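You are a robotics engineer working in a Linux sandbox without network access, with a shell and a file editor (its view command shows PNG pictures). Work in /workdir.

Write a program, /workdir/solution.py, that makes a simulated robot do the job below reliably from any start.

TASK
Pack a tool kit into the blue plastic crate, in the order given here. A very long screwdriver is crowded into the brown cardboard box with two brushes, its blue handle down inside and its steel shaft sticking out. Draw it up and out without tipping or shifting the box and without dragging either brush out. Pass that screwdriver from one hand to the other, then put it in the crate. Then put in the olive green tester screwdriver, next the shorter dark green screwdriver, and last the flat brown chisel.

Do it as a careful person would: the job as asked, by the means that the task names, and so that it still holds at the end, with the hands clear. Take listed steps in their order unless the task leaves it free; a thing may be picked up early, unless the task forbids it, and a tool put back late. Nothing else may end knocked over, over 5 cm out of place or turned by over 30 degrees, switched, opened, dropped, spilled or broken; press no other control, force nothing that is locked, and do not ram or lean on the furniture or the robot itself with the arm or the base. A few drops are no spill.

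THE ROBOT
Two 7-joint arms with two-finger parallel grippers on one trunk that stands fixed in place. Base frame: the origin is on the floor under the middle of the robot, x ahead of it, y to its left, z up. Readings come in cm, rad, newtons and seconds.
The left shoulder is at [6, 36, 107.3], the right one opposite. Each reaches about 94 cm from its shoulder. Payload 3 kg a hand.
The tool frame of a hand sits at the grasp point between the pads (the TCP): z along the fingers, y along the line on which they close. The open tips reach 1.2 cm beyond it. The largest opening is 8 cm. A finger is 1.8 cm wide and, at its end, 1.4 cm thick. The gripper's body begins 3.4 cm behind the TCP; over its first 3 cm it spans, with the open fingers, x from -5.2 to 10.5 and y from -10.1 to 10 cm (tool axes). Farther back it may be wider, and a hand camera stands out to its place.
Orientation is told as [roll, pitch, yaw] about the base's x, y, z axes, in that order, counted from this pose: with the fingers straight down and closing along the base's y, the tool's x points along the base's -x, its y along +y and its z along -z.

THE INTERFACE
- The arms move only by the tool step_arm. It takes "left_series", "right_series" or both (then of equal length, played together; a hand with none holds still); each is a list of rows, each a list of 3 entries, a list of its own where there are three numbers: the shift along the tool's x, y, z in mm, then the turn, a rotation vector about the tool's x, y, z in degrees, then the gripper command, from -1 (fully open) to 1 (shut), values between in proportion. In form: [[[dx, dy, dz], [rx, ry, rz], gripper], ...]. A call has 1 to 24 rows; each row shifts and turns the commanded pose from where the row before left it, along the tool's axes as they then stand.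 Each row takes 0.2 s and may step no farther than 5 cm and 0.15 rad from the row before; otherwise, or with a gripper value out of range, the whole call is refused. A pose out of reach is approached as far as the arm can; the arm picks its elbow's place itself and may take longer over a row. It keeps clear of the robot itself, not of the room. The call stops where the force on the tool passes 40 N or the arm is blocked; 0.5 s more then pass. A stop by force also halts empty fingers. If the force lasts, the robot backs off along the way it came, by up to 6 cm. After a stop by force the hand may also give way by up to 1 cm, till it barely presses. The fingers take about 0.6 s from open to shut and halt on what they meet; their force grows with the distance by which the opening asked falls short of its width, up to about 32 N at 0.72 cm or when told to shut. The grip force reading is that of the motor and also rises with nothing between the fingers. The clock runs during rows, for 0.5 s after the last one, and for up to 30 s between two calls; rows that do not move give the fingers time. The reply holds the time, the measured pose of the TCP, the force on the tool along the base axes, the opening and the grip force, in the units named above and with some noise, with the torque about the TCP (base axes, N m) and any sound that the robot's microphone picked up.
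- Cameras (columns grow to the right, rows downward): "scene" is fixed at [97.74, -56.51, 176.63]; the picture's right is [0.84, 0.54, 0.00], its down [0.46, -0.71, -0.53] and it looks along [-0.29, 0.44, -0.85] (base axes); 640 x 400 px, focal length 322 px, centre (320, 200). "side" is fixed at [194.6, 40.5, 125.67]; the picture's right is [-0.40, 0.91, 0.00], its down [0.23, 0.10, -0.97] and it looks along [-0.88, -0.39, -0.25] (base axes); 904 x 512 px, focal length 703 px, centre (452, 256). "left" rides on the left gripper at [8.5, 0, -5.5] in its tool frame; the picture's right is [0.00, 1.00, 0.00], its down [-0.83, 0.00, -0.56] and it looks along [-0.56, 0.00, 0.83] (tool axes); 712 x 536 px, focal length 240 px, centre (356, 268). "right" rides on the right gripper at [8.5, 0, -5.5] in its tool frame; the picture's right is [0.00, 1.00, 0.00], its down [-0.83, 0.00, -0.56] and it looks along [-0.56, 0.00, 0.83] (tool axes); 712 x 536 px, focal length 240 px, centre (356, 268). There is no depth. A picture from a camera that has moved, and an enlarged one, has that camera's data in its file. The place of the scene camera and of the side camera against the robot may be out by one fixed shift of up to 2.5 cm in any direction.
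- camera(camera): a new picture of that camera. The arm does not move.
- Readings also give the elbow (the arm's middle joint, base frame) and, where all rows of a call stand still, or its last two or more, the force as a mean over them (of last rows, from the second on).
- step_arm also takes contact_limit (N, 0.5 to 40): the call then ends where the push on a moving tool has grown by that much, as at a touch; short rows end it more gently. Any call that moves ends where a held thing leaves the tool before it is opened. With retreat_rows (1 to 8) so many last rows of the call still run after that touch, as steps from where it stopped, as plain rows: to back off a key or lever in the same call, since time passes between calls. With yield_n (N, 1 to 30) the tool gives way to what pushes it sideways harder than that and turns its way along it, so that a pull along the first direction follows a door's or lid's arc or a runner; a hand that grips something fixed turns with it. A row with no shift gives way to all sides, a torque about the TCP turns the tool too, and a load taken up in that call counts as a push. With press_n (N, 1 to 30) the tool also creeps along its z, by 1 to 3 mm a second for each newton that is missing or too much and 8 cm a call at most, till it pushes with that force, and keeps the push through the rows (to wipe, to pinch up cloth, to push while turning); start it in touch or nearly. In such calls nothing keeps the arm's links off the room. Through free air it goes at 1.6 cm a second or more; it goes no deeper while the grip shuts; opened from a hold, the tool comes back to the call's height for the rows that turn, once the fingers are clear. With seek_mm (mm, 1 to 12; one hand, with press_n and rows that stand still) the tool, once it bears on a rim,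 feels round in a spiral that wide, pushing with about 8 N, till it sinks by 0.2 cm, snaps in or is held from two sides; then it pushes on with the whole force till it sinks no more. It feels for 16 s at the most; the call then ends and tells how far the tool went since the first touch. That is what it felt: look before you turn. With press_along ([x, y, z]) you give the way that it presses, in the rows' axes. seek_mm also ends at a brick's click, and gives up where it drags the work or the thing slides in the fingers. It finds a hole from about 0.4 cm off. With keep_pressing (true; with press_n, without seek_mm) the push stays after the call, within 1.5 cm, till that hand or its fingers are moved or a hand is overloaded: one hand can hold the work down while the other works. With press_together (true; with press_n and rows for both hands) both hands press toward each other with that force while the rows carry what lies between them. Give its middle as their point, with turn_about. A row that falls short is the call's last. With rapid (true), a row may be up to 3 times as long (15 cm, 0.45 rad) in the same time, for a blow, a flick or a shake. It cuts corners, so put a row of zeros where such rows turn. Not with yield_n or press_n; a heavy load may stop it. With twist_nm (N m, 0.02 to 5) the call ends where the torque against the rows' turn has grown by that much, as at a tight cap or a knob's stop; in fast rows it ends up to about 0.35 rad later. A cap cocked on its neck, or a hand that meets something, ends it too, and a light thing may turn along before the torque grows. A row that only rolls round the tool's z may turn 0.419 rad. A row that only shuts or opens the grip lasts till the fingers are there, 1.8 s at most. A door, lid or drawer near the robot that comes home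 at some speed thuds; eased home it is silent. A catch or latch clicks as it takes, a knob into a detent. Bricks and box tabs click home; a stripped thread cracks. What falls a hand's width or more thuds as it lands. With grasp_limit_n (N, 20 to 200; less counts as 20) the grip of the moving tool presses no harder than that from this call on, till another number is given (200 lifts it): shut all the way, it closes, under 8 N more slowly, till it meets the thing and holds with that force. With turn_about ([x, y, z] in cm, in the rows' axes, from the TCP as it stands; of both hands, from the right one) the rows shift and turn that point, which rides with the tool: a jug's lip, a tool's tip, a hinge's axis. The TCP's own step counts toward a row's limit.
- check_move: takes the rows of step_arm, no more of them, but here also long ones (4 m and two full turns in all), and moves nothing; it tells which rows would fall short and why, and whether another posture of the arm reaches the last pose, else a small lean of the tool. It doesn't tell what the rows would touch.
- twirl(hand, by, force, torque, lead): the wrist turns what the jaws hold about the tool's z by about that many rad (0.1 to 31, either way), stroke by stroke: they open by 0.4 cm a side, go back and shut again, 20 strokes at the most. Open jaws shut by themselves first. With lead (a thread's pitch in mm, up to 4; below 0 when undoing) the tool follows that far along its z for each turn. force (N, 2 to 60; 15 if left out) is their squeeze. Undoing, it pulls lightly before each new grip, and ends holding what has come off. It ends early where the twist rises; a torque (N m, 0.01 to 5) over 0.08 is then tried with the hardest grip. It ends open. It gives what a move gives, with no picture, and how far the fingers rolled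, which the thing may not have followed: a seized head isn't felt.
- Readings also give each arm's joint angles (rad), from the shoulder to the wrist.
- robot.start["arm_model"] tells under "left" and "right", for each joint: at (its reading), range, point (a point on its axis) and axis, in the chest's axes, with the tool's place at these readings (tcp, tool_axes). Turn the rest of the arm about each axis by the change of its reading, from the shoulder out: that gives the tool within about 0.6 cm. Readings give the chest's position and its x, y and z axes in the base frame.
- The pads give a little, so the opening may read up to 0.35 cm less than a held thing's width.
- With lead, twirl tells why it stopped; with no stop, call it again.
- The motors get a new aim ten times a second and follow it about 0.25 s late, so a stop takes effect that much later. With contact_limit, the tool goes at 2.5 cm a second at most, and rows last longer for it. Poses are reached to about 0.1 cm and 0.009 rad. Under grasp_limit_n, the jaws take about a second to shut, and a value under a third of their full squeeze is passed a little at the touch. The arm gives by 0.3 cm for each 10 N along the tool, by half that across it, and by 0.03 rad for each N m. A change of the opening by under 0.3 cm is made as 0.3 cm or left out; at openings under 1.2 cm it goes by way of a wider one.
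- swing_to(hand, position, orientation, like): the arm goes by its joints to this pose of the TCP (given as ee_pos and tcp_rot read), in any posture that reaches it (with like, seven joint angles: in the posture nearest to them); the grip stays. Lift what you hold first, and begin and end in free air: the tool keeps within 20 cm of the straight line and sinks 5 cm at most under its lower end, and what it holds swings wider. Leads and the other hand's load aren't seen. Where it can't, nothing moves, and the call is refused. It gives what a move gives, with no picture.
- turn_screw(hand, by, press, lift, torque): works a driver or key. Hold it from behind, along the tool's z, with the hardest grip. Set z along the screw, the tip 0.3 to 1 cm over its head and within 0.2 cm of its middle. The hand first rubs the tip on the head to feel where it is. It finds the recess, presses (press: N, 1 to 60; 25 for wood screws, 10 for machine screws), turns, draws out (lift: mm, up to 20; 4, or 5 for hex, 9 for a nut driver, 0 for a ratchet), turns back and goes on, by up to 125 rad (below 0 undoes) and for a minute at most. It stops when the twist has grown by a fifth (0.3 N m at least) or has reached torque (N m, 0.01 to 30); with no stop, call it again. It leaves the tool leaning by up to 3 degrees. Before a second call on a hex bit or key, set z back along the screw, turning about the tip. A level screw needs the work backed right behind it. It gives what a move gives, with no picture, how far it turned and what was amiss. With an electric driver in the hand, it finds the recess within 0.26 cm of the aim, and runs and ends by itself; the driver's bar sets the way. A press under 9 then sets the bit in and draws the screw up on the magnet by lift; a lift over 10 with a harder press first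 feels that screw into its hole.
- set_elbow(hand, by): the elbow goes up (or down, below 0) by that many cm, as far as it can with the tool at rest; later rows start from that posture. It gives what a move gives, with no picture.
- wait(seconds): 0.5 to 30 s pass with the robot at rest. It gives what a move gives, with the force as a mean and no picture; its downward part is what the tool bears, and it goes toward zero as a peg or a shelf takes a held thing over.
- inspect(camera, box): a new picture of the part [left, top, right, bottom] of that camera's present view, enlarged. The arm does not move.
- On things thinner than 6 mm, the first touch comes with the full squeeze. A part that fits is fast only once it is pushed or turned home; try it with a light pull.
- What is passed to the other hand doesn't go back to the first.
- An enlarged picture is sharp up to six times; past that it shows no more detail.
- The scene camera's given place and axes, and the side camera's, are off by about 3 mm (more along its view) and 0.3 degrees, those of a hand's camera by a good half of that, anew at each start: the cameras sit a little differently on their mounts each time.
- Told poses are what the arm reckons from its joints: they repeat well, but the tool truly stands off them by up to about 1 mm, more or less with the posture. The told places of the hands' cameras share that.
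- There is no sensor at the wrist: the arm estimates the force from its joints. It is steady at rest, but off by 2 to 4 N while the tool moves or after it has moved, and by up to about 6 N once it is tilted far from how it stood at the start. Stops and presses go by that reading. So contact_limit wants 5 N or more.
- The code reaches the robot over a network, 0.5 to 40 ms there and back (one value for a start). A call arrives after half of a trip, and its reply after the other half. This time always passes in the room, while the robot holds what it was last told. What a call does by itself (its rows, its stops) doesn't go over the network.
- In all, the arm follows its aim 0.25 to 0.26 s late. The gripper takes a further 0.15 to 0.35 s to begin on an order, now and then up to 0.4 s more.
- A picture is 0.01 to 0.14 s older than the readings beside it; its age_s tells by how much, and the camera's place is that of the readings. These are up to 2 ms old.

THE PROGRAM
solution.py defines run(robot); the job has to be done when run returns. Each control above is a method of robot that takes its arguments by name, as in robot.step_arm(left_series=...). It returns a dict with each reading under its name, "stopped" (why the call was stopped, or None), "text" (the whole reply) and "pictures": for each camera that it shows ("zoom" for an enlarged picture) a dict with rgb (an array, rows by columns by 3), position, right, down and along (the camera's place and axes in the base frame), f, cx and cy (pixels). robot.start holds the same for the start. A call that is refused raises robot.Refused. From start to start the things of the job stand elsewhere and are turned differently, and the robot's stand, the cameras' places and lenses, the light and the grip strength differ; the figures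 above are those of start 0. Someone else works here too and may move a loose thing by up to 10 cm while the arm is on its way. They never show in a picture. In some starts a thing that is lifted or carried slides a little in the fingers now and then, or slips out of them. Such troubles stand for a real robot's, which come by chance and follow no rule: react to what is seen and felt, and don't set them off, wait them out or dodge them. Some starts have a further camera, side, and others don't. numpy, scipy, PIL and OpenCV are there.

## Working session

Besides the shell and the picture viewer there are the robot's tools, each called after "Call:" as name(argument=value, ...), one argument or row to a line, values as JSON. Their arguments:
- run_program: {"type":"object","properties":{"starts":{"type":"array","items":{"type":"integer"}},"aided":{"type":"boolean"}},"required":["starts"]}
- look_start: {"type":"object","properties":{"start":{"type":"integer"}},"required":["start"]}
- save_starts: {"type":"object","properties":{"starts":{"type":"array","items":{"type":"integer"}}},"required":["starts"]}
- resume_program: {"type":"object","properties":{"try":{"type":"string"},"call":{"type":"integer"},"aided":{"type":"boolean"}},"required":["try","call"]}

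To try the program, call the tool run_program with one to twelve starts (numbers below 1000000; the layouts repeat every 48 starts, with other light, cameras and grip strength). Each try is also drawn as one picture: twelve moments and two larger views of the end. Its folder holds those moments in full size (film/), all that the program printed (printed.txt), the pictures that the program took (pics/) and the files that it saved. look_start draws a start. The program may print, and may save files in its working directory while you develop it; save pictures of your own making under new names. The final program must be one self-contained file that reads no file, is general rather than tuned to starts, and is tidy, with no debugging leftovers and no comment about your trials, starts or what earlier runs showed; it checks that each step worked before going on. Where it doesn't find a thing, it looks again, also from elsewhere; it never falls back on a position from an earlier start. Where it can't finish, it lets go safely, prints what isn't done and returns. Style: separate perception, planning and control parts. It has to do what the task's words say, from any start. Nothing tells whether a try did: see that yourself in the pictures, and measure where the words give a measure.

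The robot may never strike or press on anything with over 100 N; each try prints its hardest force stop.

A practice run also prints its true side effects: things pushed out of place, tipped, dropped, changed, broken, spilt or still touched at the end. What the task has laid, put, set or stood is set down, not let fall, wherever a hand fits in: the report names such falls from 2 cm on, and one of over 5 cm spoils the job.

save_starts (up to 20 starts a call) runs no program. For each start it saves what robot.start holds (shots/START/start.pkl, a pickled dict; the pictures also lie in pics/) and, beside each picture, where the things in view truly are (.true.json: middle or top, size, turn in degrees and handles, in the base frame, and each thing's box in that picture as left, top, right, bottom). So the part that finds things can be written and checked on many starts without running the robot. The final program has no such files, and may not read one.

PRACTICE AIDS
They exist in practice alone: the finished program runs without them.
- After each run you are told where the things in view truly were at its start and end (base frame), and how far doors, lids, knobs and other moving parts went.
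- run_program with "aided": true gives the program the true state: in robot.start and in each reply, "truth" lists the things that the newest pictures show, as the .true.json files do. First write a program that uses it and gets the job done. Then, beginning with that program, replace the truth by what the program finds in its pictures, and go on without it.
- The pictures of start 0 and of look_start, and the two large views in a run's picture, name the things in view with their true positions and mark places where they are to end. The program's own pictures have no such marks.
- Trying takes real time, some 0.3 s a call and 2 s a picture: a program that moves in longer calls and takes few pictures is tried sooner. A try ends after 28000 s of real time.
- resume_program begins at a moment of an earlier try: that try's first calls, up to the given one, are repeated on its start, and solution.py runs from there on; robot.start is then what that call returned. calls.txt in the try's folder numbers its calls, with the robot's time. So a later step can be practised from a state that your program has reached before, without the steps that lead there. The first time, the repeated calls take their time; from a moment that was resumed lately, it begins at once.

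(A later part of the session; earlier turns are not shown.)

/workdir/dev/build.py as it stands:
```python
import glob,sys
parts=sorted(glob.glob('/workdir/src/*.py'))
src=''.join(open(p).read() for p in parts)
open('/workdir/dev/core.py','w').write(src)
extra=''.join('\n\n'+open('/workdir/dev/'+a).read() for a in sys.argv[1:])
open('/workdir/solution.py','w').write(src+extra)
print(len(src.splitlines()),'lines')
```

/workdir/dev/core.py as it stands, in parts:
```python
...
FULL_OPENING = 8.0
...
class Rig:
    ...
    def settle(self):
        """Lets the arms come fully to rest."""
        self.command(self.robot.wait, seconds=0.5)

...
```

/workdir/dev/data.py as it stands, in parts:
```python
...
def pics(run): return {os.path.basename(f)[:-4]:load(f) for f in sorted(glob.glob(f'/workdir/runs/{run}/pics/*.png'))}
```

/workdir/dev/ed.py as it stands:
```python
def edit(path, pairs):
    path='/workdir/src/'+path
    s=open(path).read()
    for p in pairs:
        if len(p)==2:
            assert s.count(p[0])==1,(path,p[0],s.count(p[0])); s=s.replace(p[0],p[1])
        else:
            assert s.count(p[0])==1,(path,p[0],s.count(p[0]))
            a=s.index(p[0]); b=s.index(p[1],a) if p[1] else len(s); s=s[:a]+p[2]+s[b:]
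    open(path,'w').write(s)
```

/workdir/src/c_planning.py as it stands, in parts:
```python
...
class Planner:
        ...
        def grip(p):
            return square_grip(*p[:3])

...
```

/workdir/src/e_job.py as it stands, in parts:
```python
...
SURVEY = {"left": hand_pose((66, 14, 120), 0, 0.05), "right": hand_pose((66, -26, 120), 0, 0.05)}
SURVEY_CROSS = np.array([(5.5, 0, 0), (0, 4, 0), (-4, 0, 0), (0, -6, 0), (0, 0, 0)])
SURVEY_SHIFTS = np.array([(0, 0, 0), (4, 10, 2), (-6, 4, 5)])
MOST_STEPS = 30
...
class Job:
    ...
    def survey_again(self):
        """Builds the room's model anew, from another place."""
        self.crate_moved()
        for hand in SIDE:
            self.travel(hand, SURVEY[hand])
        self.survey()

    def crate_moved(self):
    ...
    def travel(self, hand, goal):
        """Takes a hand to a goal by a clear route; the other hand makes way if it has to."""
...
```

Call:
run_program(
  starts=[1013,1001,1003,1011],
  aided=true,
)

```text
start 1013: the program ran to its end; ended at 514 s after 213 calls; force stops 0; side effects: none; picture: runs/043_start1013/film.png
truly, at the start (base frame, cm): screwdriver middle [81.7, -25.6, 76.1], turned -90.0 degrees; resale crate top [95.4, 30.0, 76.2], turned -176.0 degrees; tester screwdriver middle [67.1, -21.7, 75.7], turned -36.0 degrees; screwdriver middle [68.5, -9.5, 75.8], turned 98.0 degrees; cold chisel middle [63.1, -34.0, 75.5], turned -70.0 degrees; box middle [102.7, -12.0, 82.5], turned 47.0 degrees
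truly, at the end (base frame, cm): screwdriver middle [94.7, 32.0, 77.2], turned 27.0 degrees; resale crate top [95.4, 30.0, 76.2], turned -176.0 degrees; tester screwdriver middle [87.9, 34.0, 76.9], turned 8.0 degrees; screwdriver middle [92.6, 28.7, 76.9], turned 43.0 degrees; cold chisel middle [87.3, 31.3, 76.7], turned 23.0 degrees; box middle [102.7, -12.0, 82.5], turned 47.0 degrees
t153 The long screwdriver is in the crate.
t174 Setback: the tester screwdriver no longer lies by the fingers.
t297 The tester screwdriver is in the crate.
t310 Survey: the right hand fell short; looking from elsewhere.
t390 The short screwdriver is in the crate.
t507 The chisel is in the crate.

start 1001: the program ran to its end; ended at 526 s after 248 calls; force stops 0; side effects: none; picture: runs/043_start1001/film.png
truly, at the start (base frame, cm): screwdriver middle [71.7, -25.6, 76.1], turned -90.0 degrees; resale crate top [75.7, 29.8, 76.2], turned -41.0 degrees; tester screwdriver middle [46.0, 9.8, 75.7], turned 71.0 degrees; screwdriver middle [51.6, -14.5, 75.8], turned -123.0 degrees; cold chisel middle [50.7, -33.3, 75.5], turned 121.0 degrees; box middle [95.9, -12.2, 82.5], turned 72.0 degrees; hand brush middle [94.0, -18.0, 89.4], turned 72.0 degrees
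truly, at the end (base frame, cm): screwdriver middle [77.7, 32.6, 77.2], turned 113.0 degrees; resale crate top [75.7, 29.8, 76.2], turned -41.0 degrees; tester screwdriver middle [68.7, 35.4, 76.9], turned 110.0 degrees; screwdriver middle [74.3, 23.9, 76.9], turned -127.0 degrees; cold chisel middle [72.6, 31.0, 76.7], turned 98.0 degrees; box middle [95.9, -12.2, 82.5], turned 72.0 degrees
t115 Setback: the right hand lost what it held.
t226 The long screwdriver is in the crate.
t278 The tester screwdriver is in the crate.
t288 Survey: the right hand fell short; looking from elsewhere.
t371 The short screwdriver is in the crate.
t396 Setback: a move was stopped: stopped in row 12 (left hand): the held thing left the tool; the commanded pose is now the measured one.
t416 Setback: the left hand closed to 1.4 cm, not to 2.1 cm.
t438 Setback: the left hand lost what it held.
t471 Setback: a move was stopped: stopped in row 10 (left hand): the held thing left the tool; the commanded pose is now the measured one.
t523 The chisel is in the crate.

start 1003: the program ran to its end; ended at 408 s after 171 calls; force stops 0; side effects: none; picture: runs/043_start1003/film.png
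truly, at the start (base frame, cm): screwdriver middle [71.7, -25.6, 76.1], turned -90.0 degrees; resale crate top [74.7, 21.8, 76.2], turned -87.0 degrees; tester screwdriver middle [51.7, -2.9, 75.7], turned 53.0 degrees; screwdriver middle [61.6, -11.5, 75.8], turned -11.0 degrees; cold chisel middle [55.3, -30.9, 75.5], turned 10.0 degrees; box middle [83.3, -17.9, 82.5], turned 53.0 degrees; hand brush middle [79.7, -22.7, 89.4], turned 52.0 degrees; wire brush middle [76.9, -19.0, 86.1], turned 50.0 degrees; plastic crate middle [74.7, 21.8, 83.5], turned -87.0 degrees
truly, at the end (base frame, cm): screwdriver middle [72.9, 22.2, 77.2], turned 123.0 degrees; resale crate top [74.7, 21.8, 76.2], turned -88.0 degrees; tester screwdriver middle [77.7, 31.3, 76.9], turned 50.0 degrees; screwdriver middle [81.1, 23.0, 76.9], turned -17.0 degrees; cold chisel middle [70.0, 12.2, 76.7], turned -136.0 degrees; box middle [83.3, -17.9, 82.5], turned 53.0 degrees
t193 The long screwdriver is in the crate.
t247 The tester screwdriver is in the crate.
t259 Survey: the right hand fell short; looking from elsewhere.
t339 The short screwdriver is in the crate.
t403 The chisel is in the crate.

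start 1011: the program ran to its end; ended at 558 s after 230 calls; force stops 0; side effects: none; picture: runs/043_start1011/film.png
truly, at the start (base frame, cm): screwdriver middle [80.4, -31.0, 76.0], turned -71.0 degrees; resale crate top [96.7, 28.0, 76.2], turned -174.0 degrees; tester screwdriver middle [58.7, 4.7, 75.7], turned -178.0 degrees; screwdriver middle [71.1, -10.0, 75.8], turned 165.0 degrees; cold chisel middle [61.5, -35.5, 75.5], turned -127.0 degrees; box middle [89.8, -8.7, 82.5], turned -122.0 degrees
truly, at the end (base frame, cm): screwdriver middle [97.0, 31.4, 77.2], turned 25.0 degrees; resale crate top [96.8, 28.0, 76.2], turned -174.0 degrees; tester screwdriver middle [91.0, 22.7, 76.9], turned 30.0 degrees; screwdriver middle [88.6, 23.6, 76.9], turned 27.0 degrees; cold chisel middle [87.8, 30.3, 77.6], turned 148.0 degrees; box middle [89.8, -8.7, 82.5], turned -122.0 degrees
t192 The long screwdriver is in the crate.
t218 Setback: the tester screwdriver no longer lies by the fingers.
t351 The tester screwdriver is in the crate.
t365 Survey: the right hand fell short; looking from elsewhere.
t450 The short screwdriver is in the crate.
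t553 The chisel is in the crate.
```

```bash
cd /workdir; grep -B3 "^Survey" runs/043_start1003/log.txt | cut -c1-300; grep "crate moved\|stopped\|room level" runs/043_start1003/log.txt | cut -c1-230; tail -32 runs/043_start1003/log.txt | cut -c1-220
```

```text
    #99 t257 r 12r [66.05, -25.99, 119.98] [-0.    0.05 -0.  ] w 6.42 F [-0.7, 1.6, 0.3]  
    #100 t259 l 6r [74.78, 23.26, 121.88] [0.   0.05 0.  ] w 2.91 F [0.2, -1.4, 0.4]  ['right hand out of reach, approached as far as the arm can: row 5 (row 5: the arm is stretched; short by 1.1 cm and 0.0 rad)']
    #100 t259 r 6r [73.91, -17.44, 121.67] [0.   0.05 0.  ] w 6.42 F [0.3, 3.6, 3.5]  ['right hand out of reach, approached as far as the arm can: row 5 (row 5: the arm is stretched; short by 1.1 cm and 0.0 rad)']
Survey: the right hand fell short; looking from elsewhere.
  room level 75.04 crate [74.77 21.84] 92.6 box (array([ 83.38, -17.93]), 53) 26897 9s
    #28 t81 r 24r c [71.3, -17.62, 77.4] [-0.2  -0.48 -0.85] w 7.97 F [-1.3, 2.0, 5.3] stopped in row 15 (right hand): the force on the tool changed by as much as was asked; the commanded pose now  
    #40 t112 r 24r c [68.48, -9.71, 76.21] [ 0.   -0.01 -1.23] w 5.49 F [0.0, 1.4, 0.8] stopped in row 13 (right hand): the force on the tool changed by as much as was asked; the commanded pose now  
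  crate moved False 0.0s match 0.73 [('box', [83.3, -17.9, 82.5]), ('plastic crate', [74.7, 21.8, 83.5])]
  crate moved False 0.0s match 0.73 [('box', [83.3, -17.9, 82.5]), ('plastic crate', [74.7, 21.8, 83.5])]
    #67 t182 l 24r c [76.31, 17.94, 77.63] [-0.05 -0.11 -0.99] w 0.62 F [0.8, -1.2, 1.1] stopped in row 14 (left hand): the force on the tool changed by as much as was asked; the commanded pose now l 
  crate moved False 0.0s match 0.73 [('box', [83.3, -17.9, 82.5]), ('plastic crate', [74.7, 21.8, 83.5])]
    #79 t213 l 24r c [50.03, -5.48, 76.33] [ 0.    0.08 -2.22] w 3.94 F [0.8, -1.4, 1.7] stopped in row 13 (left hand): the force on the tool changed by as much as was asked; the commanded pose now l 
  crate moved False 0.0s match 0.71 [('box', [83.3, -17.9, 82.5]), ('plastic crate', [74.7, 21.8, 83.5])]
  crate moved False 0.0s match 0.68 [('box', [83.3, -17.9, 82.5]), ('plastic crate', [74.7, 21.8, 83.5])]
    #90 t237 l 24r c [76.07, 28.74, 77.74] [-0.02  0.03 -2.27] w 1.3 F [-0.3, -0.1, 0.8] stopped in row 15 (left hand): the force on the tool changed by as much as was asked; the commanded pose now l 
  crate moved False 0.0s match 0.68 [('box', [83.3, -17.9, 82.5]), ('plastic crate', [74.7, 21.8, 83.5])]
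  crate moved False 0.0s match 0.68 [('box', [83.3, -17.9, 82.5]), ('plastic crate', [74.7, 21.8, 83.5])]
  room level 75.09 crate [74.69 21.8 ] 92.5 box (array([ 83.19, -18.1 ]), 52) 26341 7s
    #128 t306 l 24r c [55.08, -6.06, 76.31] [-0.   -0.09 -0.15] w 4.0 F [-0.9, -1.2, 2.2] stopped in row 14 (left hand): the force on the tool changed by as much as was asked; the commanded pose now l 
  crate moved False 0.0s match 0.69 [('box', [83.3, -17.9, 82.5]), ('plastic crate', [74.7, 21.8, 83.5])]
  crate moved False 0.0s match 0.73 [('box', [83.3, -17.9, 82.5]), ('plastic crate', [74.7, 21.8, 83.5])]
    #139 t329 l 24r c [78.08, 23.98, 77.73] [-0.03 -0.04 -0.3 ] w 1.36 F [0.8, -0.9, 0.8] stopped in row 16 (left hand): the force on the tool changed by as much as was asked; the commanded pose now l 
  crate moved False 0.0s match 0.73 [('box', [83.3, -17.9, 82.5]), ('plastic crate', [74.7, 21.8, 83.5])]
    #150 t357 l 24r c [54.46, -31.29, 76.5] [ 0.    0.42 -3.08] w 4.96 F [-0.3, -0.4, 2.4] stopped in row 13 (left hand): the force on the tool changed by as much as was asked; the commanded pose now l 
  crate moved False 0.0s match 0.69 [('box', [83.3, -17.9, 82.5])]
  crate moved False 0.0s match 0.73 [('box', [83.3, -17.9, 82.5]), ('plastic crate', [74.7, 21.8, 83.5])]
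    #165 t393 l 24r c [70.7, 12.87, 77.8] [-0.02  0.41  0.76] w 2.11 F [0.3, 0.4, 0.6] stopped in row 16 (left hand): the force on the tool changed by as much as was asked; the commanded pose now l 
  crate moved False 0.0s match 0.73 [('box', [83.3, -17.9, 82.5]), ('plastic crate', [74.7, 21.8, 83.5])]
    #151 t358 l 2r [54.47, -31.28, 76.6] [ 0.    0.42 -3.08] w 4.96 F [0.4, -0.5, 1.9]  
    #152 camera {'camera': 'left'}
  last chisel [ 55.34 -31.1   75.59] 10 s0.43 e0.69 v1.00 expected [ 55.3  -31.1   75.59] true ([55.3, -30.9, 75.5], 10.0, 1)
    #153 t359 l 1r [54.42, -31.28, 76.61] [ 0.    0.42 -3.08] w 2.11 F [0.2, -0.9, 1.2]  
    #154 t360 l 1r [54.44, -31.27, 76.61] [ 0.    0.42 -3.08] w 2.11 F [0.3, -1.0, 1.1]  
    #155 t362 l 7r c [54.47, -31.27, 80.13] [ 0.    0.42 -3.08] w 2.11 F [-1.1, -1.9, -2.5]  
== stow
    #156 camera {'camera': 'scene'}
  crate moved False 0.0s match 0.69 [('box', [83.3, -17.9, 82.5])]
  plan lay the chisel in the crate [-8.69  4.36  2.3   0.02  0.01 -0.  ] cost 1.7 0.3s
  route left 4 0.2s
    #157 t366 l 13r [55.57, -27.67, 81.58] [ 0.23  0.15 -2.28] w 2.11 F [0.5, -2.6, -1.3]  
    #158 t369 l 14r [56.73, -24.22, 83.14] [ 0.13 -0.11 -1.51] w 2.11 F [1.0, -2.0, -0.9]  
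    #159 t372 l 13r [58.05, -20.72, 84.66] [-0.14 -0.11 -0.72] w 2.11 F [0.5, -0.3, -1.8]  
    #160 t375 l 14r [59.03, -17.15, 86.11] [-0.23  0.17  0.04] w 2.11 F [0.0, -1.0, -2.0]  
    #161 t378 l 13r [62.28, -9.96, 101.15] [-0.03  0.4   0.76] w 2.11 F [0.3, -1.5, -2.4]  
    #162 t381 l 12r [70.58, 13.0, 96.96] [-0.02  0.41  0.77] w 2.11 F [-0.6, -1.1, -1.1]  
    #163 camera {'camera': 'scene'}
  crate moved False 0.0s match 0.73 [('box', [83.3, -17.9, 82.5]), ('plastic crate', [74.7, 21.8, 83.5])]
    #164 t389 l 24r c [70.66, 12.9, 78.88] [-0.02  0.41  0.76] w 2.11 F [-0.2, -0.3, 0.1]  
    #165 t393 l 24r c [70.7, 12.87, 77.8] [-0.02  0.41  0.76] w 2.11 F [0.3, 0.4, 0.6] stopped in row 16 (left hand): the force on the tool changed by as much as was asked; the commanded pose now l 
    #166 t394 l 2r [70.69, 12.86, 77.84] [-0.02  0.41  0.76] w 2.11 F [0.6, 0.2, -0.9]  
    #167 t395 l 1r [70.7, 12.88, 77.91] [-0.02  0.4   0.76] w 3.69 F [0.0, -0.4, 0.5]  
    #168 t403 l 24r c [70.83, 12.99, 96.95] [-0.02  0.4   0.76] w 3.69 F [0.9, 0.1, -1.6]  
    #169 camera {'camera': 'left'}
  again chisel [70.07 12.29 76.79] -136 s0.47 e0.51 v1.00 expected [70.05 12.21 76.79] true ([70.0, 12.2, 76.7], -136.0, 1) 0.0s
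    #170 camera {'camera': 'scene'}
  crate moved False 0.0s match 0.73 [('box', [83.3, -17.9, 82.5]), ('plastic crate', [74.7, 21.8, 83.5])]
The chisel is in the crate.
== finish
  route left 1 0.0s
    #171 t408 l 20r [50.1, 52.09, 120.85] [-0.01 -0.2  -0.5 ] w 3.69 F [0.7, -1.8, 0.8]  
```

```bash
cd /workdir; cat > /tmp/e.py <<'E'
from ed import edit
edit('e_job.py', [
('[(0, 0, 0), (4, 10, 2), (-6, 4, 5)]','[(0, 0, 0), (-3, 6, -2), (-6, -4, 4)]'),
('''            self.travel(hand, SURVEY[hand])
''','''            self.travel(hand, SURVEY[hand])
            self.rig.grip(hand, FULL_OPENING)
'''),
])
E
dev/py /tmp/e.py; sed -n '/^class Berth/,/^class Planner/p' src/c_planning.py | head -40; sed -n '/def berth/,/def meeting/p' src/c_planning.py | head -120; grep -n "    def \|# ----" src/c_planning.py | tr -s ' ' | tr '\n' ';' | cut -c1-3000
```

```text
class Berth:
    """Where a hand lets go of a tool, how far above that it comes in, and the gap left under it."""
    tcp: np.ndarray
    rise: float
    gap: float


class Planner:
    def berth(self, hold, frame, p):
        """The berth for a place (x, y in a frame), heading, roll, dip and gap; and the tool's fall."""
        x, y, yaw, roll, dip, gap_left = p
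        tool, gap_left = hold.tool, np.maximum(gap_left, 0)
        rot = spin(EZ, yaw) @ spin(EY, tool.slope + dip) @ spin(EX, roll)
        rot = frame[:3, :3] @ rot @ np.swapaxes(hold.grip[..., :3, :3], -1, -2)
        balls = hold.balls(pose(rot))
        depth = np.maximum(-least(balls, balls[..., 2]), fingertip_depth(rot, hold.width + RELEASE_GAP))
        pos = frame[:3, 3] + np.multiply.outer(x, frame[:3, 0]) + np.multiply.outer(y, frame[:3, 1])
        floor = self.room.floor(pos)
        pos[..., 2] = floor + depth + gap_left
        tcp = pose(rot, pos)
        fall = tool.point(tcp @ hold.grip, tool.balance)[..., 2] - (floor + tool.lying - tool.slope * tool.balance)
        rise = np.where(self.room.in_crate(pos), CRATE_SIZE[2] - CRATE_FLOOR + 2 - gap_left, LIFT) + SWING * hold.lever
        return Berth(tcp, rise, gap_left), fall

    def berth_cost(self, hold, berth, fall, p):
        poses = np.stack([shifted(berth.tcp, np.multiply.outer(berth.rise * k, EZ)) for k in (0, 0.33, 0.67, 1)])
        opening = hold.width + RELEASE_GAP
        low = np.concatenate([place_balls(berth.tcp, hand_balls(opening)), hold.balls(berth.tcp)], -2)
        cost = strain(self.slacks(hold.hand, poses, opening).min(0), 0.8 * self.tool_clearance(low, hold.tool) + 0.1,
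                      4.3 - fall)
        tilt = 0.4 * lean(berth.tcp) ** 2 + (6 if hold.tool.flat else 1.5) * p[3] ** 2 + 3 * p[4] ** 2
        cost += tilt + self.wariness(berth.tcp)
        return cost + 0.5 * np.maximum(fall, 0) ** 2 + 3 * np.maximum(fall - 1.5, 0) + 0.5 * (berth.gap > 0)

    def stow_bounds(self, tool):
        x, y = CRATE_SIZE[:2] / 2 - CRATE_WALL - 3
        roll = 0.3 if tool.flat else 0.6
        return [(-x, x), (-y, y), (-np.pi, np.pi), (-roll, roll), (-0.36, 4.0 / tool.length), (-4, 3)]

    def stow_cost(self, hold, p):
        berth, fall = self.berth(hold, self.room.crate, p)
        balls = place_balls(inverse(self.room.crate), hold.balls(berth.tcp))
        inside = CRATE_SIZE[:2] / 2 - CRATE_WALL - np.abs(balls[..., :2]) - balls[..., 3:]
        return self.berth_cost(hold, berth, fall, p) + strain(inside.min(-2))

    def stow(self, hold, tcp):
        def cost(p):
            return self.stow_cost(hold, p) + effort_of(tcp, self.berth(hold, self.room.crate, p)[0].tcp)

        hints = [way[3:] for way in self.stowings[hold.tool]]
        best, _ = self.search(cost, self.stow_bounds(hold.tool), f"lay the {hold.tool.name} in the crate", hints)
        return self.berth(hold, self.room.crate, best)[0]

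    REST_BOUNDS = [(45, 85), (-30, 30), (-np.pi, np.pi), (-0.1, 0.1), (-0.05, 0.05), (0, 0)]

    def rest_cost(self, hold, p, taker):
        """The cost of laying a tool on the bench for a hand to take it up again from above."""
        berth, fall = self.berth(hold, pose(), p)
        balls, T = hold.balls(berth.tcp), berth.tcp @ hold.grip
        grips = hold.tool.point(T, hold.tool.grip_near(hold.tool.balance * np.array([[0.4], [1.1], [1.9]]))[0])
        again = [self.slacks(taker, hand_pose(grips + EZ, heading(T) + turn), 5.0).min(0) for turn in (0, np.pi)]
        open_bench = strain(self.room.inland(balls).min(-1) / 4 - 0.5, self.clearance(balls) / 3,
                            self.tool_clearance(balls, hold.tool) / 2,
                            np.where(self.room.in_crate(T[..., :3, 3]), -9, 9))
        cost = self.berth_cost(hold, berth, fall, p) + open_bench + 4 * self.litter(balls)
        return cost + np.minimum(*(strain(s) for s in again))

    def rest(self, hold, tcp, taker):
        def cost(p):
            return self.rest_cost(hold, p, taker) + effort_of(tcp, self.berth(hold, pose(), p)[0].tcp)

        best, _ = self.search(cost, self.REST_BOUNDS, f"lay the {hold.tool.name} on the bench")
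        return self.berth(hold, pose(), best)[0]

    # ---- passing from hand to hand ------------------------------------------

    MEETING_BOUNDS = [(45, 80), (-22, 22), (6, 26), (-np.pi, np.pi), (-0.9, 0.9), (-0.9, 0.9), (0, 1)]

    def stowing_grips(self, hand, tool):
        """Grips from which a hand can lay a tool in the crate, and their costs."""
        def grip(p):
            return square_grip(*p[:3])

        def cost(p):
            return self.stow_cost(Hold(hand, tool, grip(p)), p[3:]) + 0.5 * p[2] ** 2 + 1.5 * tool.imbalance(p[0])

        for effort in (1.0, 3.0):
            found = [optimise(cost, [stretch[:2], (flip, flip), (-0.6, 0.6)] + self.stow_bounds(tool),
                              self.rng, effort, self.stowings[tool]) for stretch in tool.grips for flip in (-1, 1)]
            found = [(way, price) for way, price in found if price < 100]
            if found:
                self.stowings[tool] += [way for way, _ in found]
                return np.array([grip(way) for way, _ in found]), np.array([price for _, price in found])
        raise Setback(f"there is no clear way to lay the {tool.name} in the crate")

    def meeting(self, hold, grips, p):
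65: def costs(rows):;116: def opening(self):;120: def grasp(self, T, floor):;130: def aim(self, T, floor):;143: def stroke(self, T, floor):;159: def aim(self, T, floor):;162: def outcome(self, T, share=1.0):;177: def stages(self, T, height):;198: def __init__(self, arms, room, mishaps=()):;203: def search(self, cost, bounds, what, hints=()):;210: def wariness(self, tcp):;214: def clearance(self, balls):;217: def tool_clearance(self, balls, but):;220: def litter(self, balls):;224: def sweep(self, before, after):;230: def headroom(self, balls):;233: def slacks(self, hand, poses, opening):;241: # ---- picking up ---------------------------------------------------------;243: def pick_bounds(self, tool):;246: def pick_cost(self, pick, T):;259: def adapt(self, plan, expected, seen):;273: def pick(self, hand, tool, T, bounds=(), sequel=lambda hold, rest: 0.0):;275: def cost(p):;282: def relay(self, hand, tool, T, taker):;287: # ---- drawing a tool out of the box --------------------------------------;289: def drawing_height(self):;293: def draw(self, hand, tool, T, bounds, sequel):;295: def cost(p):;309: # ---- pushing a tool out into the open -----------------------------------;311: def openness(self, points, tool):;316: def nudge_cost(self, nudge, T):;334: def awkwardness(self, hands, tool, T):;339: def nudge(self, hands, tool, T):;352: # ---- setting down -------------------------------------------------------;354: def berth(self, hold, frame, p):;370: def berth_cost(self, hold, berth, fall, p):;380: def stow_bounds(self, tool):;385: def stow_cost(self, hold, p):;391: def stow(self, hold, tcp):;392: def cost(p):;401: def rest_cost(self, hold, p, taker):;413: def rest(self, hold, tcp, taker):;414: def cost(p):;420: # ---- passing from hand to hand ------------------------------------------;424: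 def stowing_grips(self, hand, tool):;426: def grip(p):;429: def cost(p):;441: def meeting(self, hold, grips, p):;452: def meeting_cost(self, hold, grips, p):;470: def meet(self, hold, grips, tcp):;472: def cost(p):;478: # ---- looking ------------------------------------------------------------;480: def viewpoint(self, hand, now, points, other, flaw):;483: def cost(tcp):;499: def overlook(self, hand, now, target, other, earlier):;501: def flaw(eye, _):;507: def search_places(self, last_seen):;515: def side_view(self, now, hold, tcp, other):;519: def flaw(eye, lines):;527: # ---- routes -------------------------------------------------------------;529: def route_slacks(self, hand, poses, opening, hold, swing, other):;538: def hazard(self, hold, poses):;546: def exits(self, end, slacks):;555: def way_points(self, a, b, count):;565: def blocked_legs(self, poses):;570: def route(self, hand, start, goal, opening, hold, other):;572: def roll_to_spare(end):;575: def slacks(c):;580: def leg_strain(i, j):;
```

```bash
cd /workdir; python3 dev/build.py x_log.py
df -h /workdir | tail -1
```

```text
2409 lines
/dev/vda        252G  8.3G   73G  11% /
```

Call:
run_program(
  starts=[1025,1026,1027,1028,1029,1030,1031,1032,1033,1034,1035,1036],
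  aided=true,
)

```text
start 1025: the program ran to its end; ended at 382 s after 176 calls; force stops 0; side effects: none; picture: runs/044_start1025/film.png
truly, at the start (base frame, cm): screwdriver middle [76.7, -25.6, 76.1], turned -90.0 degrees; resale crate top [89.6, 25.4, 76.2], turned -176.0 degrees; tester screwdriver middle [55.2, -12.9, 75.7], turned 1.0 degrees; screwdriver middle [69.0, -6.5, 75.8], turned -26.0 degrees; cold chisel middle [59.6, -5.4, 75.5], turned -107.0 degrees; box middle [99.6, -8.2, 82.5], turned -166.0 degrees
truly, at the end (base frame, cm): screwdriver middle [91.8, 26.1, 77.2], turned 37.0 degrees; resale crate top [89.6, 25.4, 76.2], turned -176.0 degrees; tester screwdriver middle [82.1, 26.1, 76.9], turned 19.0 degrees; screwdriver middle [83.0, 32.4, 76.9], turned 54.0 degrees; cold chisel middle [82.4, 23.0, 76.7], turned -143.0 degrees; box middle [99.6, -8.2, 82.5], turned -166.0 degrees
t132 The long screwdriver is in the crate.
t164 Setback: a move was stopped: stopped in row 6 (left hand): the held thing left the tool; the commanded pose is now the measured one.
t215 The tester screwdriver is in the crate.
t242 Setback: a move was stopped: stopped in row 12 (left hand): the held thing left the tool; the commanded pose is now the measured one.
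t295 The short screwdriver is in the crate.
t316 Setback: the left hand lost what it held.
t377 The chisel is in the crate.

start 1026: the program ran to its end; ended at 376 s after 165 calls; force stops 0; side effects: none; picture: runs/044_start1026/film.png
truly, at the start (base frame, cm): screwdriver middle [81.9, -30.3, 76.0], turned -86.0 degrees; resale crate top [85.9, 23.6, 76.2], turned 162.0 degrees; tester screwdriver middle [64.3, -17.1, 75.7], turned -4.0 degrees; screwdriver middle [66.9, -11.1, 75.8], turned 171.0 degrees; cold chisel middle [59.4, -25.0, 75.5], turned 164.0 degrees; box middle [93.0, -16.1, 82.5], turned 49.0 degrees
truly, at the end (base frame, cm): screwdriver middle [86.2, 22.9, 77.2], turned -50.0 degrees; resale crate top [85.9, 23.6, 76.2], turned 162.0 degrees; tester screwdriver middle [79.2, 21.1, 76.9], turned -68.0 degrees; screwdriver middle [83.4, 18.8, 76.9], turned -103.0 degrees; cold chisel middle [90.8, 24.9, 76.7], turned 98.0 degrees; box middle [93.0, -16.1, 82.5], turned 49.0 degrees
t134 The long screwdriver is in the crate.
t185 The tester screwdriver is in the crate.
t216 Setback: a move was stopped: stopped in row 7 (left hand): the held thing left the tool; the commanded pose is now the measured one.
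t266 The short screwdriver is in the crate.
t285 Setback: the left hand lost what it held.
t368 The chisel is in the crate.

start 1027: the program ran to its end; ended at 333 s after 144 calls; force stops 0; side effects: none; picture: runs/044_start1027/film.png
truly, at the start (base frame, cm): screwdriver middle [71.7, -20.6, 76.1], turned -90.0 degrees; resale crate top [66.4, 28.3, 76.2], turned 161.0 degrees; tester screwdriver middle [47.1, -1.6, 75.7], turned -77.0 degrees; screwdriver middle [64.8, 0.2, 75.8], turned 60.0 degrees; cold chisel middle [47.8, -16.5, 75.5], turned 111.0 degrees; box middle [97.4, -6.7, 82.5], turned 117.0 degrees; plastic crate middle [66.4, 28.3, 83.5], turned 161.0 degrees
truly, at the end (base frame, cm): screwdriver middle [66.9, 28.7, 77.2], turned 13.0 degrees; resale crate top [66.4, 28.3, 76.2], turned 161.0 degrees; tester screwdriver middle [71.6, 20.5, 76.9], turned -73.0 degrees; screwdriver middle [63.9, 35.6, 76.9], turned 45.0 degrees; cold chisel middle [66.3, 21.8, 76.7], turned 80.0 degrees; box middle [97.4, -6.7, 82.5], turned 117.0 degrees
t172 The long screwdriver is in the crate.
t225 The tester screwdriver is in the crate.
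t278 The short screwdriver is in the crate.
t329 The chisel is in the crate.

start 1028: the program ran to its end; ended at 347 s after 155 calls; force stops 0; side effects: none; picture: runs/044_start1028/film.png
truly, at the start (base frame, cm): screwdriver middle [71.7, -30.6, 76.1], turned -90.0 degrees; resale crate top [70.0, 30.7, 76.2], turned -178.0 degrees; tester screwdriver middle [58.6, 0.6, 75.7], turned -142.0 degrees; screwdriver middle [50.2, -15.9, 75.8], turned 136.0 degrees; cold chisel middle [47.3, -37.9, 75.5], turned -77.0 degrees; box middle [83.7, -26.5, 82.5], turned 101.0 degrees; plastic crate middle [70.0, 30.7, 83.5], turned -178.0 degrees
truly, at the end (base frame, cm): screwdriver middle [70.5, 31.2, 77.2], turned 34.0 degrees; resale crate top [70.0, 30.7, 76.2], turned -178.0 degrees; tester screwdriver middle [75.6, 26.2, 76.9], turned -133.0 degrees; screwdriver middle [60.8, 31.9, 76.9], turned -131.0 degrees; cold chisel middle [68.4, 23.5, 76.7], turned -112.0 degrees; box middle [83.7, -26.5, 82.5], turned 101.0 degrees
t156 The long screwdriver is in the crate.
t207 The tester screwdriver is in the crate.
t238 Setback: a move was stopped: stopped in row 14 (left hand): the held thing left the tool; the commanded pose is now the measured one.
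t291 The short screwdriver is in the crate.
t343 The chisel is in the crate.

start 1029: the program ran to its end; ended at 360 s after 148 calls; force stops 0; side effects: none; picture: runs/044_start1029/film.png
truly, at the start (base frame, cm): screwdriver middle [81.7, -25.6, 76.1], turned -90.0 degrees; resale crate top [95.3, 25.9, 76.2], turned -10.0 degrees; tester screwdriver middle [66.2, -4.1, 75.7], turned -16.0 degrees; screwdriver middle [75.1, -6.2, 75.8], turned -96.0 degrees; cold chisel middle [56.6, -17.3, 75.5], turned 73.0 degrees; box middle [108.9, -9.5, 82.5], turned -172.0 degrees
truly, at the end (base frame, cm): screwdriver middle [95.7, 25.9, 77.2], turned 7.0 degrees; resale crate top [95.3, 25.9, 76.2], turned -10.0 degrees; tester screwdriver middle [87.3, 34.1, 76.9], turned 23.0 degrees; screwdriver middle [90.2, 26.6, 76.9], turned -5.0 degrees; cold chisel middle [88.0, 29.7, 76.7], turned 4.0 degrees; box middle [108.9, -9.5, 82.5], turned -172.0 degrees
t69 Setback: the right hand lost what it held.
t175 The long screwdriver is in the crate.
t228 The tester screwdriver is in the crate.
t302 The short screwdriver is in the crate.
t352 The chisel is in the crate.

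start 1030: the program ran to its end; ended at 353 s after 150 calls; force stops 0; side effects: none; picture: runs/044_start1030/film.png
truly, at the start (base frame, cm): screwdriver middle [68.0, -26.8, 76.0], turned -83.0 degrees; resale crate top [78.7, 29.3, 76.2], turned 104.0 degrees; tester screwdriver middle [54.1, -1.5, 75.7], turned -53.0 degrees; screwdriver middle [66.2, -6.3, 75.8], turned -174.0 degrees; cold chisel middle [73.4, 0.9, 75.5], turned -150.0 degrees; box middle [85.1, -23.2, 82.5], turned 49.0 degrees; hand brush middle [80.5, -27.6, 89.2], turned 48.0 degrees; wire brush middle [78.9, -23.9, 86.0], turned 51.0 degrees; plastic crate middle [78.7, 29.3, 83.5], turned 104.0 degrees
truly, at the end (base frame, cm): screwdriver middle [81.5, 30.3, 77.2], turned 80.0 degrees; resale crate top [78.7, 29.3, 76.2], turned 104.0 degrees; tester screwdriver middle [76.6, 32.2, 76.9], turned -78.0 degrees; screwdriver middle [76.4, 23.8, 76.9], turned 39.0 degrees; cold chisel middle [71.0, 28.7, 76.7], turned -28.0 degrees; box middle [85.1, -23.2, 82.5], turned 49.0 degrees
t182 The long screwdriver is in the crate.
t236 The tester screwdriver is in the crate.
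t296 The short screwdriver is in the crate.
t350 The chisel is in the crate.

start 1031: the program ran to its end; ended at 384 s after 178 calls; force stops 0; side effects: none; picture: runs/044_start1031/film.png
truly, at the start (base frame, cm): screwdriver middle [76.7, -20.6, 76.1], turned -90.0 degrees; resale crate top [79.0, 31.2, 76.2], turned 176.0 degrees; tester screwdriver middle [57.0, 3.8, 75.7], turned 84.0 degrees; screwdriver middle [63.9, -4.7, 75.8], turned 44.0 degrees; cold chisel middle [57.1, -20.0, 75.5], turned -38.0 degrees; box middle [100.0, -10.7, 82.5], turned -128.0 degrees; relay middle [84.4, -46.1, 79.1], turned -13.0 degrees; wire coil middle [82.8, -49.8, 80.0], turned -83.0 degrees
truly, at the end (base frame, cm): screwdriver middle [79.2, 33.8, 77.2], turned 20.0 degrees; resale crate top [79.0, 31.2, 76.2], turned 176.0 degrees; tester screwdriver middle [86.3, 29.8, 76.9], turned 27.0 degrees; screwdriver middle [77.8, 27.6, 76.9], turned 62.0 degrees; cold chisel middle [75.7, 27.6, 76.7], turned -122.0 degrees; box middle [100.0, -10.7, 82.5], turned -128.0 degrees
t140 The long screwdriver is in the crate.
t168 Setback: a move was stopped: stopped in row 4 (left hand): the held thing left the tool; the commanded pose is now the measured one.
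t202 Setback: a move was stopped: stopped in row 5 (left hand): the held thing left the tool; the commanded pose is now the measured one.
t224 Setback: a move was stopped: stopped in row 6 (left hand): the held thing left the tool; the commanded pose is now the measured one.
t274 The tester screwdriver is in the crate.
t327 The short screwdriver is in the crate.
t379 The chisel is in the crate.

start 1032: the program ran to its end; ended at 370 s after 152 calls; force stops 0; side effects: none; picture: runs/044_start1032/film.png
truly, at the start (base frame, cm): screwdriver middle [76.7, -20.6, 76.1], turned -90.0 degrees; resale crate top [76.2, 33.1, 76.2], turned 1.0 degrees; tester screwdriver middle [51.7, 7.6, 75.7], turned -99.0 degrees; screwdriver middle [56.4, -4.0, 75.8], turned 142.0 degrees; cold chisel middle [57.9, -34.4, 75.5], turned -92.0 degrees; box middle [93.9, -16.0, 82.5], turned 106.0 degrees; plastic crate middle [76.2, 33.1, 83.5], turned 1.0 degrees
truly, at the end (base frame, cm): screwdriver middle [77.0, 36.2, 77.2], turned 29.0 degrees; resale crate top [76.2, 33.1, 76.2], turned 1.0 degrees; tester screwdriver middle [82.3, 32.1, 76.9], turned -134.0 degrees; screwdriver middle [76.4, 31.5, 76.9], turned 47.0 degrees; cold chisel middle [67.6, 37.2, 76.7], turned -128.0 degrees; box middle [93.9, -16.0, 82.5], turned 106.0 degrees
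t143 The long screwdriver is in the crate.
t203 The tester screwdriver is in the crate.
t262 The short screwdriver is in the crate.
t364 The chisel is in the crate.

start 1033: the program ran to its end; ended at 400 s after 180 calls; force stops 0; side effects: none; picture: runs/044_start1033/film.png
truly, at the start (base frame, cm): screwdriver middle [81.7, -25.6, 76.1], turned -90.0 degrees; resale crate top [80.0, 32.8, 76.2], turned 6.0 degrees; tester screwdriver middle [57.5, -1.8, 75.7], turned -38.0 degrees; screwdriver middle [71.5, -9.4, 75.8], turned 115.0 degrees; cold chisel middle [71.8, 1.1, 75.5], turned -37.0 degrees; box middle [93.7, 2.4, 82.5], turned -150.0 degrees; plastic crate middle [80.0, 32.8, 83.5], turned 6.0 degrees
truly, at the end (base frame, cm): screwdriver middle [80.6, 31.9, 77.2], turned -26.0 degrees; resale crate top [80.0, 32.8, 76.2], turned 6.0 degrees; tester screwdriver middle [75.0, 27.0, 76.9], turned -42.0 degrees; screwdriver middle [86.1, 36.8, 76.9], turned 138.0 degrees; cold chisel middle [81.8, 26.0, 76.7], turned -53.0 degrees; box middle [93.7, 2.4, 82.5], turned -150.0 degrees
t158 Setback: the left hand lost what it held.
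t186 Setback: the left hand lost what it held.
t247 The long screwdriver is in the crate.
t300 The tester screwdriver is in the crate.
t348 The short screwdriver is in the crate.
t396 The chisel is in the crate.

start 1034: the program ran to its end; ended at 329 s after 141 calls; force stops 0; side effects: none; picture: runs/044_start1034/film.png
truly, at the start (base frame, cm): screwdriver middle [74.0, -27.0, 76.0], turned -86.0 degrees; resale crate top [75.8, 26.4, 76.2], turned -1.0 degrees; tester screwdriver middle [61.1, -2.4, 75.7], turned -164.0 degrees; screwdriver middle [64.6, -13.1, 75.8], turned -55.0 degrees; cold chisel middle [50.9, -28.9, 75.5], turned 93.0 degrees; box middle [81.5, -2.8, 82.6], turned -120.0 degrees
truly, at the end (base frame, cm): screwdriver middle [76.2, 29.2, 77.2], turned 25.0 degrees; resale crate top [75.8, 26.4, 76.2], turned -1.0 degrees; tester screwdriver middle [80.9, 24.0, 76.8], turned -148.0 degrees; screwdriver middle [73.6, 20.2, 76.9], turned -66.0 degrees; cold chisel middle [80.8, 20.3, 77.2], turned 105.0 degrees; box middle [81.6, -2.6, 82.6], turned -121.0 degrees
t144 The long screwdriver is in the crate.
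t163 Setback: the tester screwdriver no longer lies by the fingers.
t224 The tester screwdriver is in the crate.
t273 The short screwdriver is in the crate.
t324 The chisel is in the crate.

start 1035: the program ran to its end; ended at 427 s after 170 calls; force stops 0; side effects: none; picture: runs/044_start1035/film.png
truly, at the start (base frame, cm): screwdriver middle [81.7, -30.6, 76.1], turned -90.0 degrees; resale crate top [98.3, 26.5, 76.2], turned -176.0 degrees; tester screwdriver middle [55.0, -13.9, 75.7], turned -74.0 degrees; screwdriver middle [65.7, -8.3, 75.8], turned 93.0 degrees; cold chisel middle [58.5, -34.7, 75.5], turned -168.0 degrees; box middle [103.2, -8.2, 82.5], turned 101.0 degrees
truly, at the end (base frame, cm): screwdriver middle [98.4, 26.7, 77.2], turned 163.0 degrees; resale crate top [98.5, 26.4, 76.2], turned -176.0 degrees; tester screwdriver middle [86.8, 22.2, 76.9], turned -171.0 degrees; screwdriver middle [89.7, 27.9, 76.9], turned -6.0 degrees; cold chisel middle [87.6, 25.1, 76.7], turned 8.0 degrees; box middle [103.2, -8.2, 82.5], turned 101.0 degrees
t170 The long screwdriver is in the crate.
t231 The tester screwdriver is in the crate.
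t281 The short screwdriver is in the crate.
t341 Setback: the chisel is not where it was seen.
t354 Setback: the chisel is not where it was seen.
t419 The chisel is in the crate.

start 1036: the program ran to its end; ended at 470 s after 197 calls; force stops 0; side effects: none; picture: runs/044_start1036/film.png
truly, at the start (base frame, cm): screwdriver middle [76.7, -25.6, 76.1], turned -90.0 degrees; resale crate top [89.6, 30.1, 76.2], turned 85.0 degrees; tester screwdriver middle [62.8, 8.8, 75.7], turned -77.0 degrees; screwdriver middle [63.2, -14.2, 75.8], turned -66.0 degrees; cold chisel middle [56.9, -37.0, 75.5], turned 145.0 degrees; box middle [99.6, -15.7, 82.5], turned -61.0 degrees
truly, at the end (base frame, cm): screwdriver middle [90.5, 30.6, 77.2], turned 47.0 degrees; resale crate top [89.6, 30.1, 76.2], turned 85.0 degrees; tester screwdriver middle [84.3, 34.9, 76.9], turned -159.0 degrees; screwdriver middle [83.3, 30.2, 76.9], turned -162.0 degrees; cold chisel middle [89.2, 24.0, 77.5], turned 166.0 degrees; box middle [99.6, -15.7, 82.5], turned -61.0 degrees
t70 Setback: a move was stopped: stopped in row 5 (right hand): the held thing left the tool; the commanded pose is now the measured one.
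t229 The long screwdriver is in the crate.
t290 The tester screwdriver is in the crate.
t343 The short screwdriver is in the crate.
t368 Setback: the left hand lost what it held.
t400 Setback: the left hand lost what it held.
t462 The chisel is in the crate.
```

```bash
cd /workdir; grep "room level\|crate moved" runs/044_start1034/log.txt | cut -c1-150 | uniq | head -8; grep -o "box middle[^;]*" runs/034_start26/*.txt | head; echo; grep -v "^    #" runs/044_start1035/log.txt | sed -n '/== fetch chisel/,$p' | grep -v route | cut -c1-230 | head -30; grep "crate moved\|stopped in" runs/044_start1035/log.txt | cut -c1-130
```

```text
  room level 75.09 crate [75.84 26.5 ] 178.9 box (array([81.33, -2.76]), 59) 32180 8s
  crate moved False 0.0s match 0.79 [('box', [81.5, -2.8, 82.6])]
  crate moved False 0.0s match 0.75 [('box', [81.5, -2.8, 82.6]), ('plastic crate', [75.8, 26.4, 83.5])]
  crate moved False 0.0s match 0.79 [('box', [81.5, -2.7, 82.6]), ('plastic crate', [75.8, 26.4, 83.5])]
  crate moved False 0.0s match 0.80 [('box', [81.5, -2.7, 82.6]), ('plastic crate', [75.8, 26.4, 83.5])]
  crate moved False 0.0s match 0.80 [('box', [81.6, -2.7, 82.6]), ('plastic crate', [75.8, 26.4, 83.5])]
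  crate moved False 0.0s match 0.79 [('box', [81.6, -2.7, 82.6]), ('plastic crate', [75.8, 26.4, 83.5])]
  crate moved False 0.0s match 0.77 [('box', [81.6, -2.7, 82.6]), ('plastic crate', [75.8, 26.4, 83.5])]

== fetch chisel
  plan take the chisel [ 3.04  0.92 -0.49 -0.85 -9.13  3.77  0.44  0.09  0.2  -3.96] cost 15.8 1.2s
  plan take the chisel [ 3.    0.39 -0.64 -0.5  64.67 -7.2  -1.94 -0.05 -0.03  0.  ] cost 7.8 1.7s
  plan take the chisel [ 6.17 -0.05  0.15 -0.   67.79  2.19  1.49 -0.01 -0.03  0.  ] cost 0.2 1.4s
  again chisel [ 58.32 -34.63  75.56] 12 s0.57 e0.60 v1.00 expected [ 58.4  -34.41  75.56] true ([58.5, -34.7, 75.5], -168.0, 1) 0.0s
  last chisel [ 58.52 -34.53  75.58] 12 s0.26 e0.62 v1.00 expected [ 58.32 -34.63  75.58] true ([58.5, -34.7, 75.5], -168.0, 1)
== lay_nearer
  plan lay the chisel on the bench [68.36 -9.94  0.21 -0.   -0.01  0.  ] cost 0.6 1.0s
== fetch chisel
  plan take the chisel [ 5.98 -0.05  0.08  0.23 -9.87  0.08  3.14  0.12  0.09  1.15] cost 6.6 1.0s
  sight chisel [ 67.51 -10.08  75.58] 11 s0.29 e0.59 v1.00 | [ 69.42 -27.39  75.58] 6 s0.22 e0.28 v1.00 | [ 60.31 -11.7   75.58] 14 s0.21 e0.34 v0.98 true ([67.5, -10.1, 75.5], -168.0, 1) 0.9s
  again chisel [ 67.51 -10.08  75.58] 11 s0.29 e0.59 v1.00 | [ 67.51 -10.08  75.58] 11 s0.29 e0.59 v1.00 | [ 69.42 -27.39  75.58] 6 s0.22 e0.28 v1.00 expected [ 67.34 -10.23  75.58] true ([67.5, -10.1, 75.5], -168.0, 1) 0.9s
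Setback: the chisel is not where it was seen.
== recover
== fetch chisel
  plan look [ 67.93  -7.67 102.22   1.     0.54] cost 0.5 0.2s
  plan look [ 68.28 -30.36 117.81   1.46   0.07] cost 2.4 0.3s
  sight chisel [67.59 -9.92 75.58] 12 s0.48 e0.53 v1.00 | [ 57.14 -10.05  75.58] 172 s0.14 e0.21 v1.00 | [ 59.4  -37.11  75.58] -6 s0.10 e0.15 v1.00 true ([67.5, -10.1, 75.5], -168.0, 1) 1.5s
  plan take the chisel [  5.    -0.99   0.02   0.02 -10.6    0.38  -2.9    0.05   0.12   0.98] cost 5.1 1.0s
  sight chisel [ 67.44 -10.12  75.58] 11 s0.32 e0.60 v1.00 | [ 69.29 -26.9   75.58] 1 s0.24 e0.29 v1.00 | [72.98 -9.03 75.58] 9 s0.22 e0.30 v1.00 true ([67.5, -10.1, 75.5], -168.0, 1) 0.5s
  again chisel [ 67.44 -10.12  75.58] 11 s0.32 e0.60 v1.00 | [ 67.44 -10.12  75.58] 11 s0.32 e0.60 v1.00 | [ 69.29 -26.9   75.58] 1 s0.24 e0.29 v1.00 expected [67.59 -9.92 75.58] true ([67.5, -10.1, 75.5], -168.0, 1) 0.6s
Setback: the chisel is not where it was seen.
== recover
== fetch chisel
  plan look [ 68.74  -6.73 102.58   1.01   0.57] cost 0.5 0.1s
  plan look [ 64.93 -30.03 119.13   1.3    0.09] cost 2.4 0.1s
  sight chisel [67.58 -9.95 75.58] 12 s0.48 e0.52 v1.00 | [ 57.53 -10.06  75.58] 170 s0.17 e0.25 v1.00 | [ 59.42 -36.01  75.58] -7 s0.09 e0.13 v1.00 true ([67.5, -10.1, 75.5], -168.0, 1) 1.5s
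  plan take the chisel [  3.57  -0.22  -0.14  -0.18 -10.63  -2.39  -3.14   0.28   0.28  -3.27] cost 5.5 0.9s
  again chisel [ 67.28 -10.05  75.58] 12 s0.60 e0.62 v1.00 expected [67.58 -9.95 75.58] true ([67.5, -10.1, 75.5], -168.0, 1) 0.0s
  last chisel [67.24 -9.88 75.55] 10 s0.54 e0.56 v1.00 expected [ 67.28 -10.05  75.55] true ([67.5, -10.1, 75.5], -168.0, 1)
    #28 t64 r 24r c [81.58, -17.96, 76.34] [0.   0.15 1.56] w 5.51 F [1.3, -0.9, 0.0] stopped in row 16 (right hand): the force on
  crate moved False 0.0s match 0.77 [('box', [103.2, -8.2, 82.5])]
  crate moved False 0.0s match 0.78 [('box', [103.2, -8.2, 82.5]), ('plastic crate', [98.3, 26.5, 83.5])]
  crate moved False 0.0s match 0.78 [('box', [103.2, -8.2, 82.5]), ('plastic crate', [98.3, 26.5, 83.5])]
  crate moved False 0.0s match 0.77 [('box', [103.2, -8.2, 82.5]), ('plastic crate', [98.3, 26.5, 83.5])]
    #62 t158 l 24r c [92.12, 27.83, 80.75] [-0.17  0.39  2.79] w 0.63 F [3.0, 3.0, -1.9] stopped in row 21 (left hand): the arm wa
  crate moved False 0.0s match 0.77 [('box', [103.2, -8.2, 82.5]), ('plastic crate', [98.4, 26.5, 83.5])]
    #75 t195 l 24r c [53.95, -9.78, 76.29] [ 0.   -0.08 -1.24] w 4.03 F [1.1, 0.8, 1.5] stopped in row 15 (left hand): the force o
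  crate moved False 0.0s match 0.77 [('box', [103.2, -8.2, 82.5])]
  crate moved False 0.0s match 0.78 [('box', [103.2, -8.2, 82.5]), ('plastic crate', [98.4, 26.5, 83.5])]
  crate moved False 0.0s match 0.78 [('box', [103.2, -8.2, 82.5]), ('plastic crate', [98.5, 26.4, 83.5])]
    #97 t247 l 24r c [65.87, -10.45, 76.32] [ 0.   -0.14 -1.57] w 4.09 F [1.6, 1.7, 1.7] stopped in row 14 (left hand): the force 
  crate moved False 0.0s match 0.77 [('box', [103.2, -8.2, 82.5])]
  crate moved False 0.0s match 0.77 [('box', [103.2, -8.2, 82.5]), ('plastic crate', [98.5, 26.4, 83.5])]
    #108 t271 l 24r c [87.44, 27.8, 78.42] [-0.02  0.12  3.  ] w 1.42 F [1.1, 1.3, 1.2] stopped in row 13 (left hand): the force o
  crate moved False 0.0s match 0.77 [('box', [103.2, -8.2, 82.5]), ('plastic crate', [98.5, 26.4, 83.5])]
    #121 t307 r 24r c [59.44, -34.46, 76.35] [-0.    0.15  0.21] w 4.72 F [0.8, -0.8, 0.7] stopped in row 13 (right hand): the for
    #130 t323 r 24r c [68.39, -10.0, 76.47] [-0.01  0.13  0.21] w 2.11 F [0.5, -0.3, 0.3] stopped in row 14 (right hand): the forc
    #150 t376 l 24r c [65.85, -10.35, 76.32] [ 0.   -0.15  0.04] w 5.12 F [1.0, 2.2, 0.2] stopped in row 15 (left hand): the force
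  crate moved False 0.0s match 0.77 [('box', [103.2, -8.2, 82.5])]
  crate moved False 0.0s match 0.77 [('box', [103.2, -8.2, 82.5]), ('plastic crate', [98.5, 26.4, 83.5])]
    #163 t409 l 24r c [88.48, 26.02, 79.09] [ 0.06  0.18 -2.88] w 2.08 F [0.0, 0.3, 1.3] stopped in row 20 (left hand): the force 
  crate moved False 0.0s match 0.77 [('box', [103.2, -8.2, 82.5]), ('plastic crate', [98.5, 26.4, 83.5])]
```

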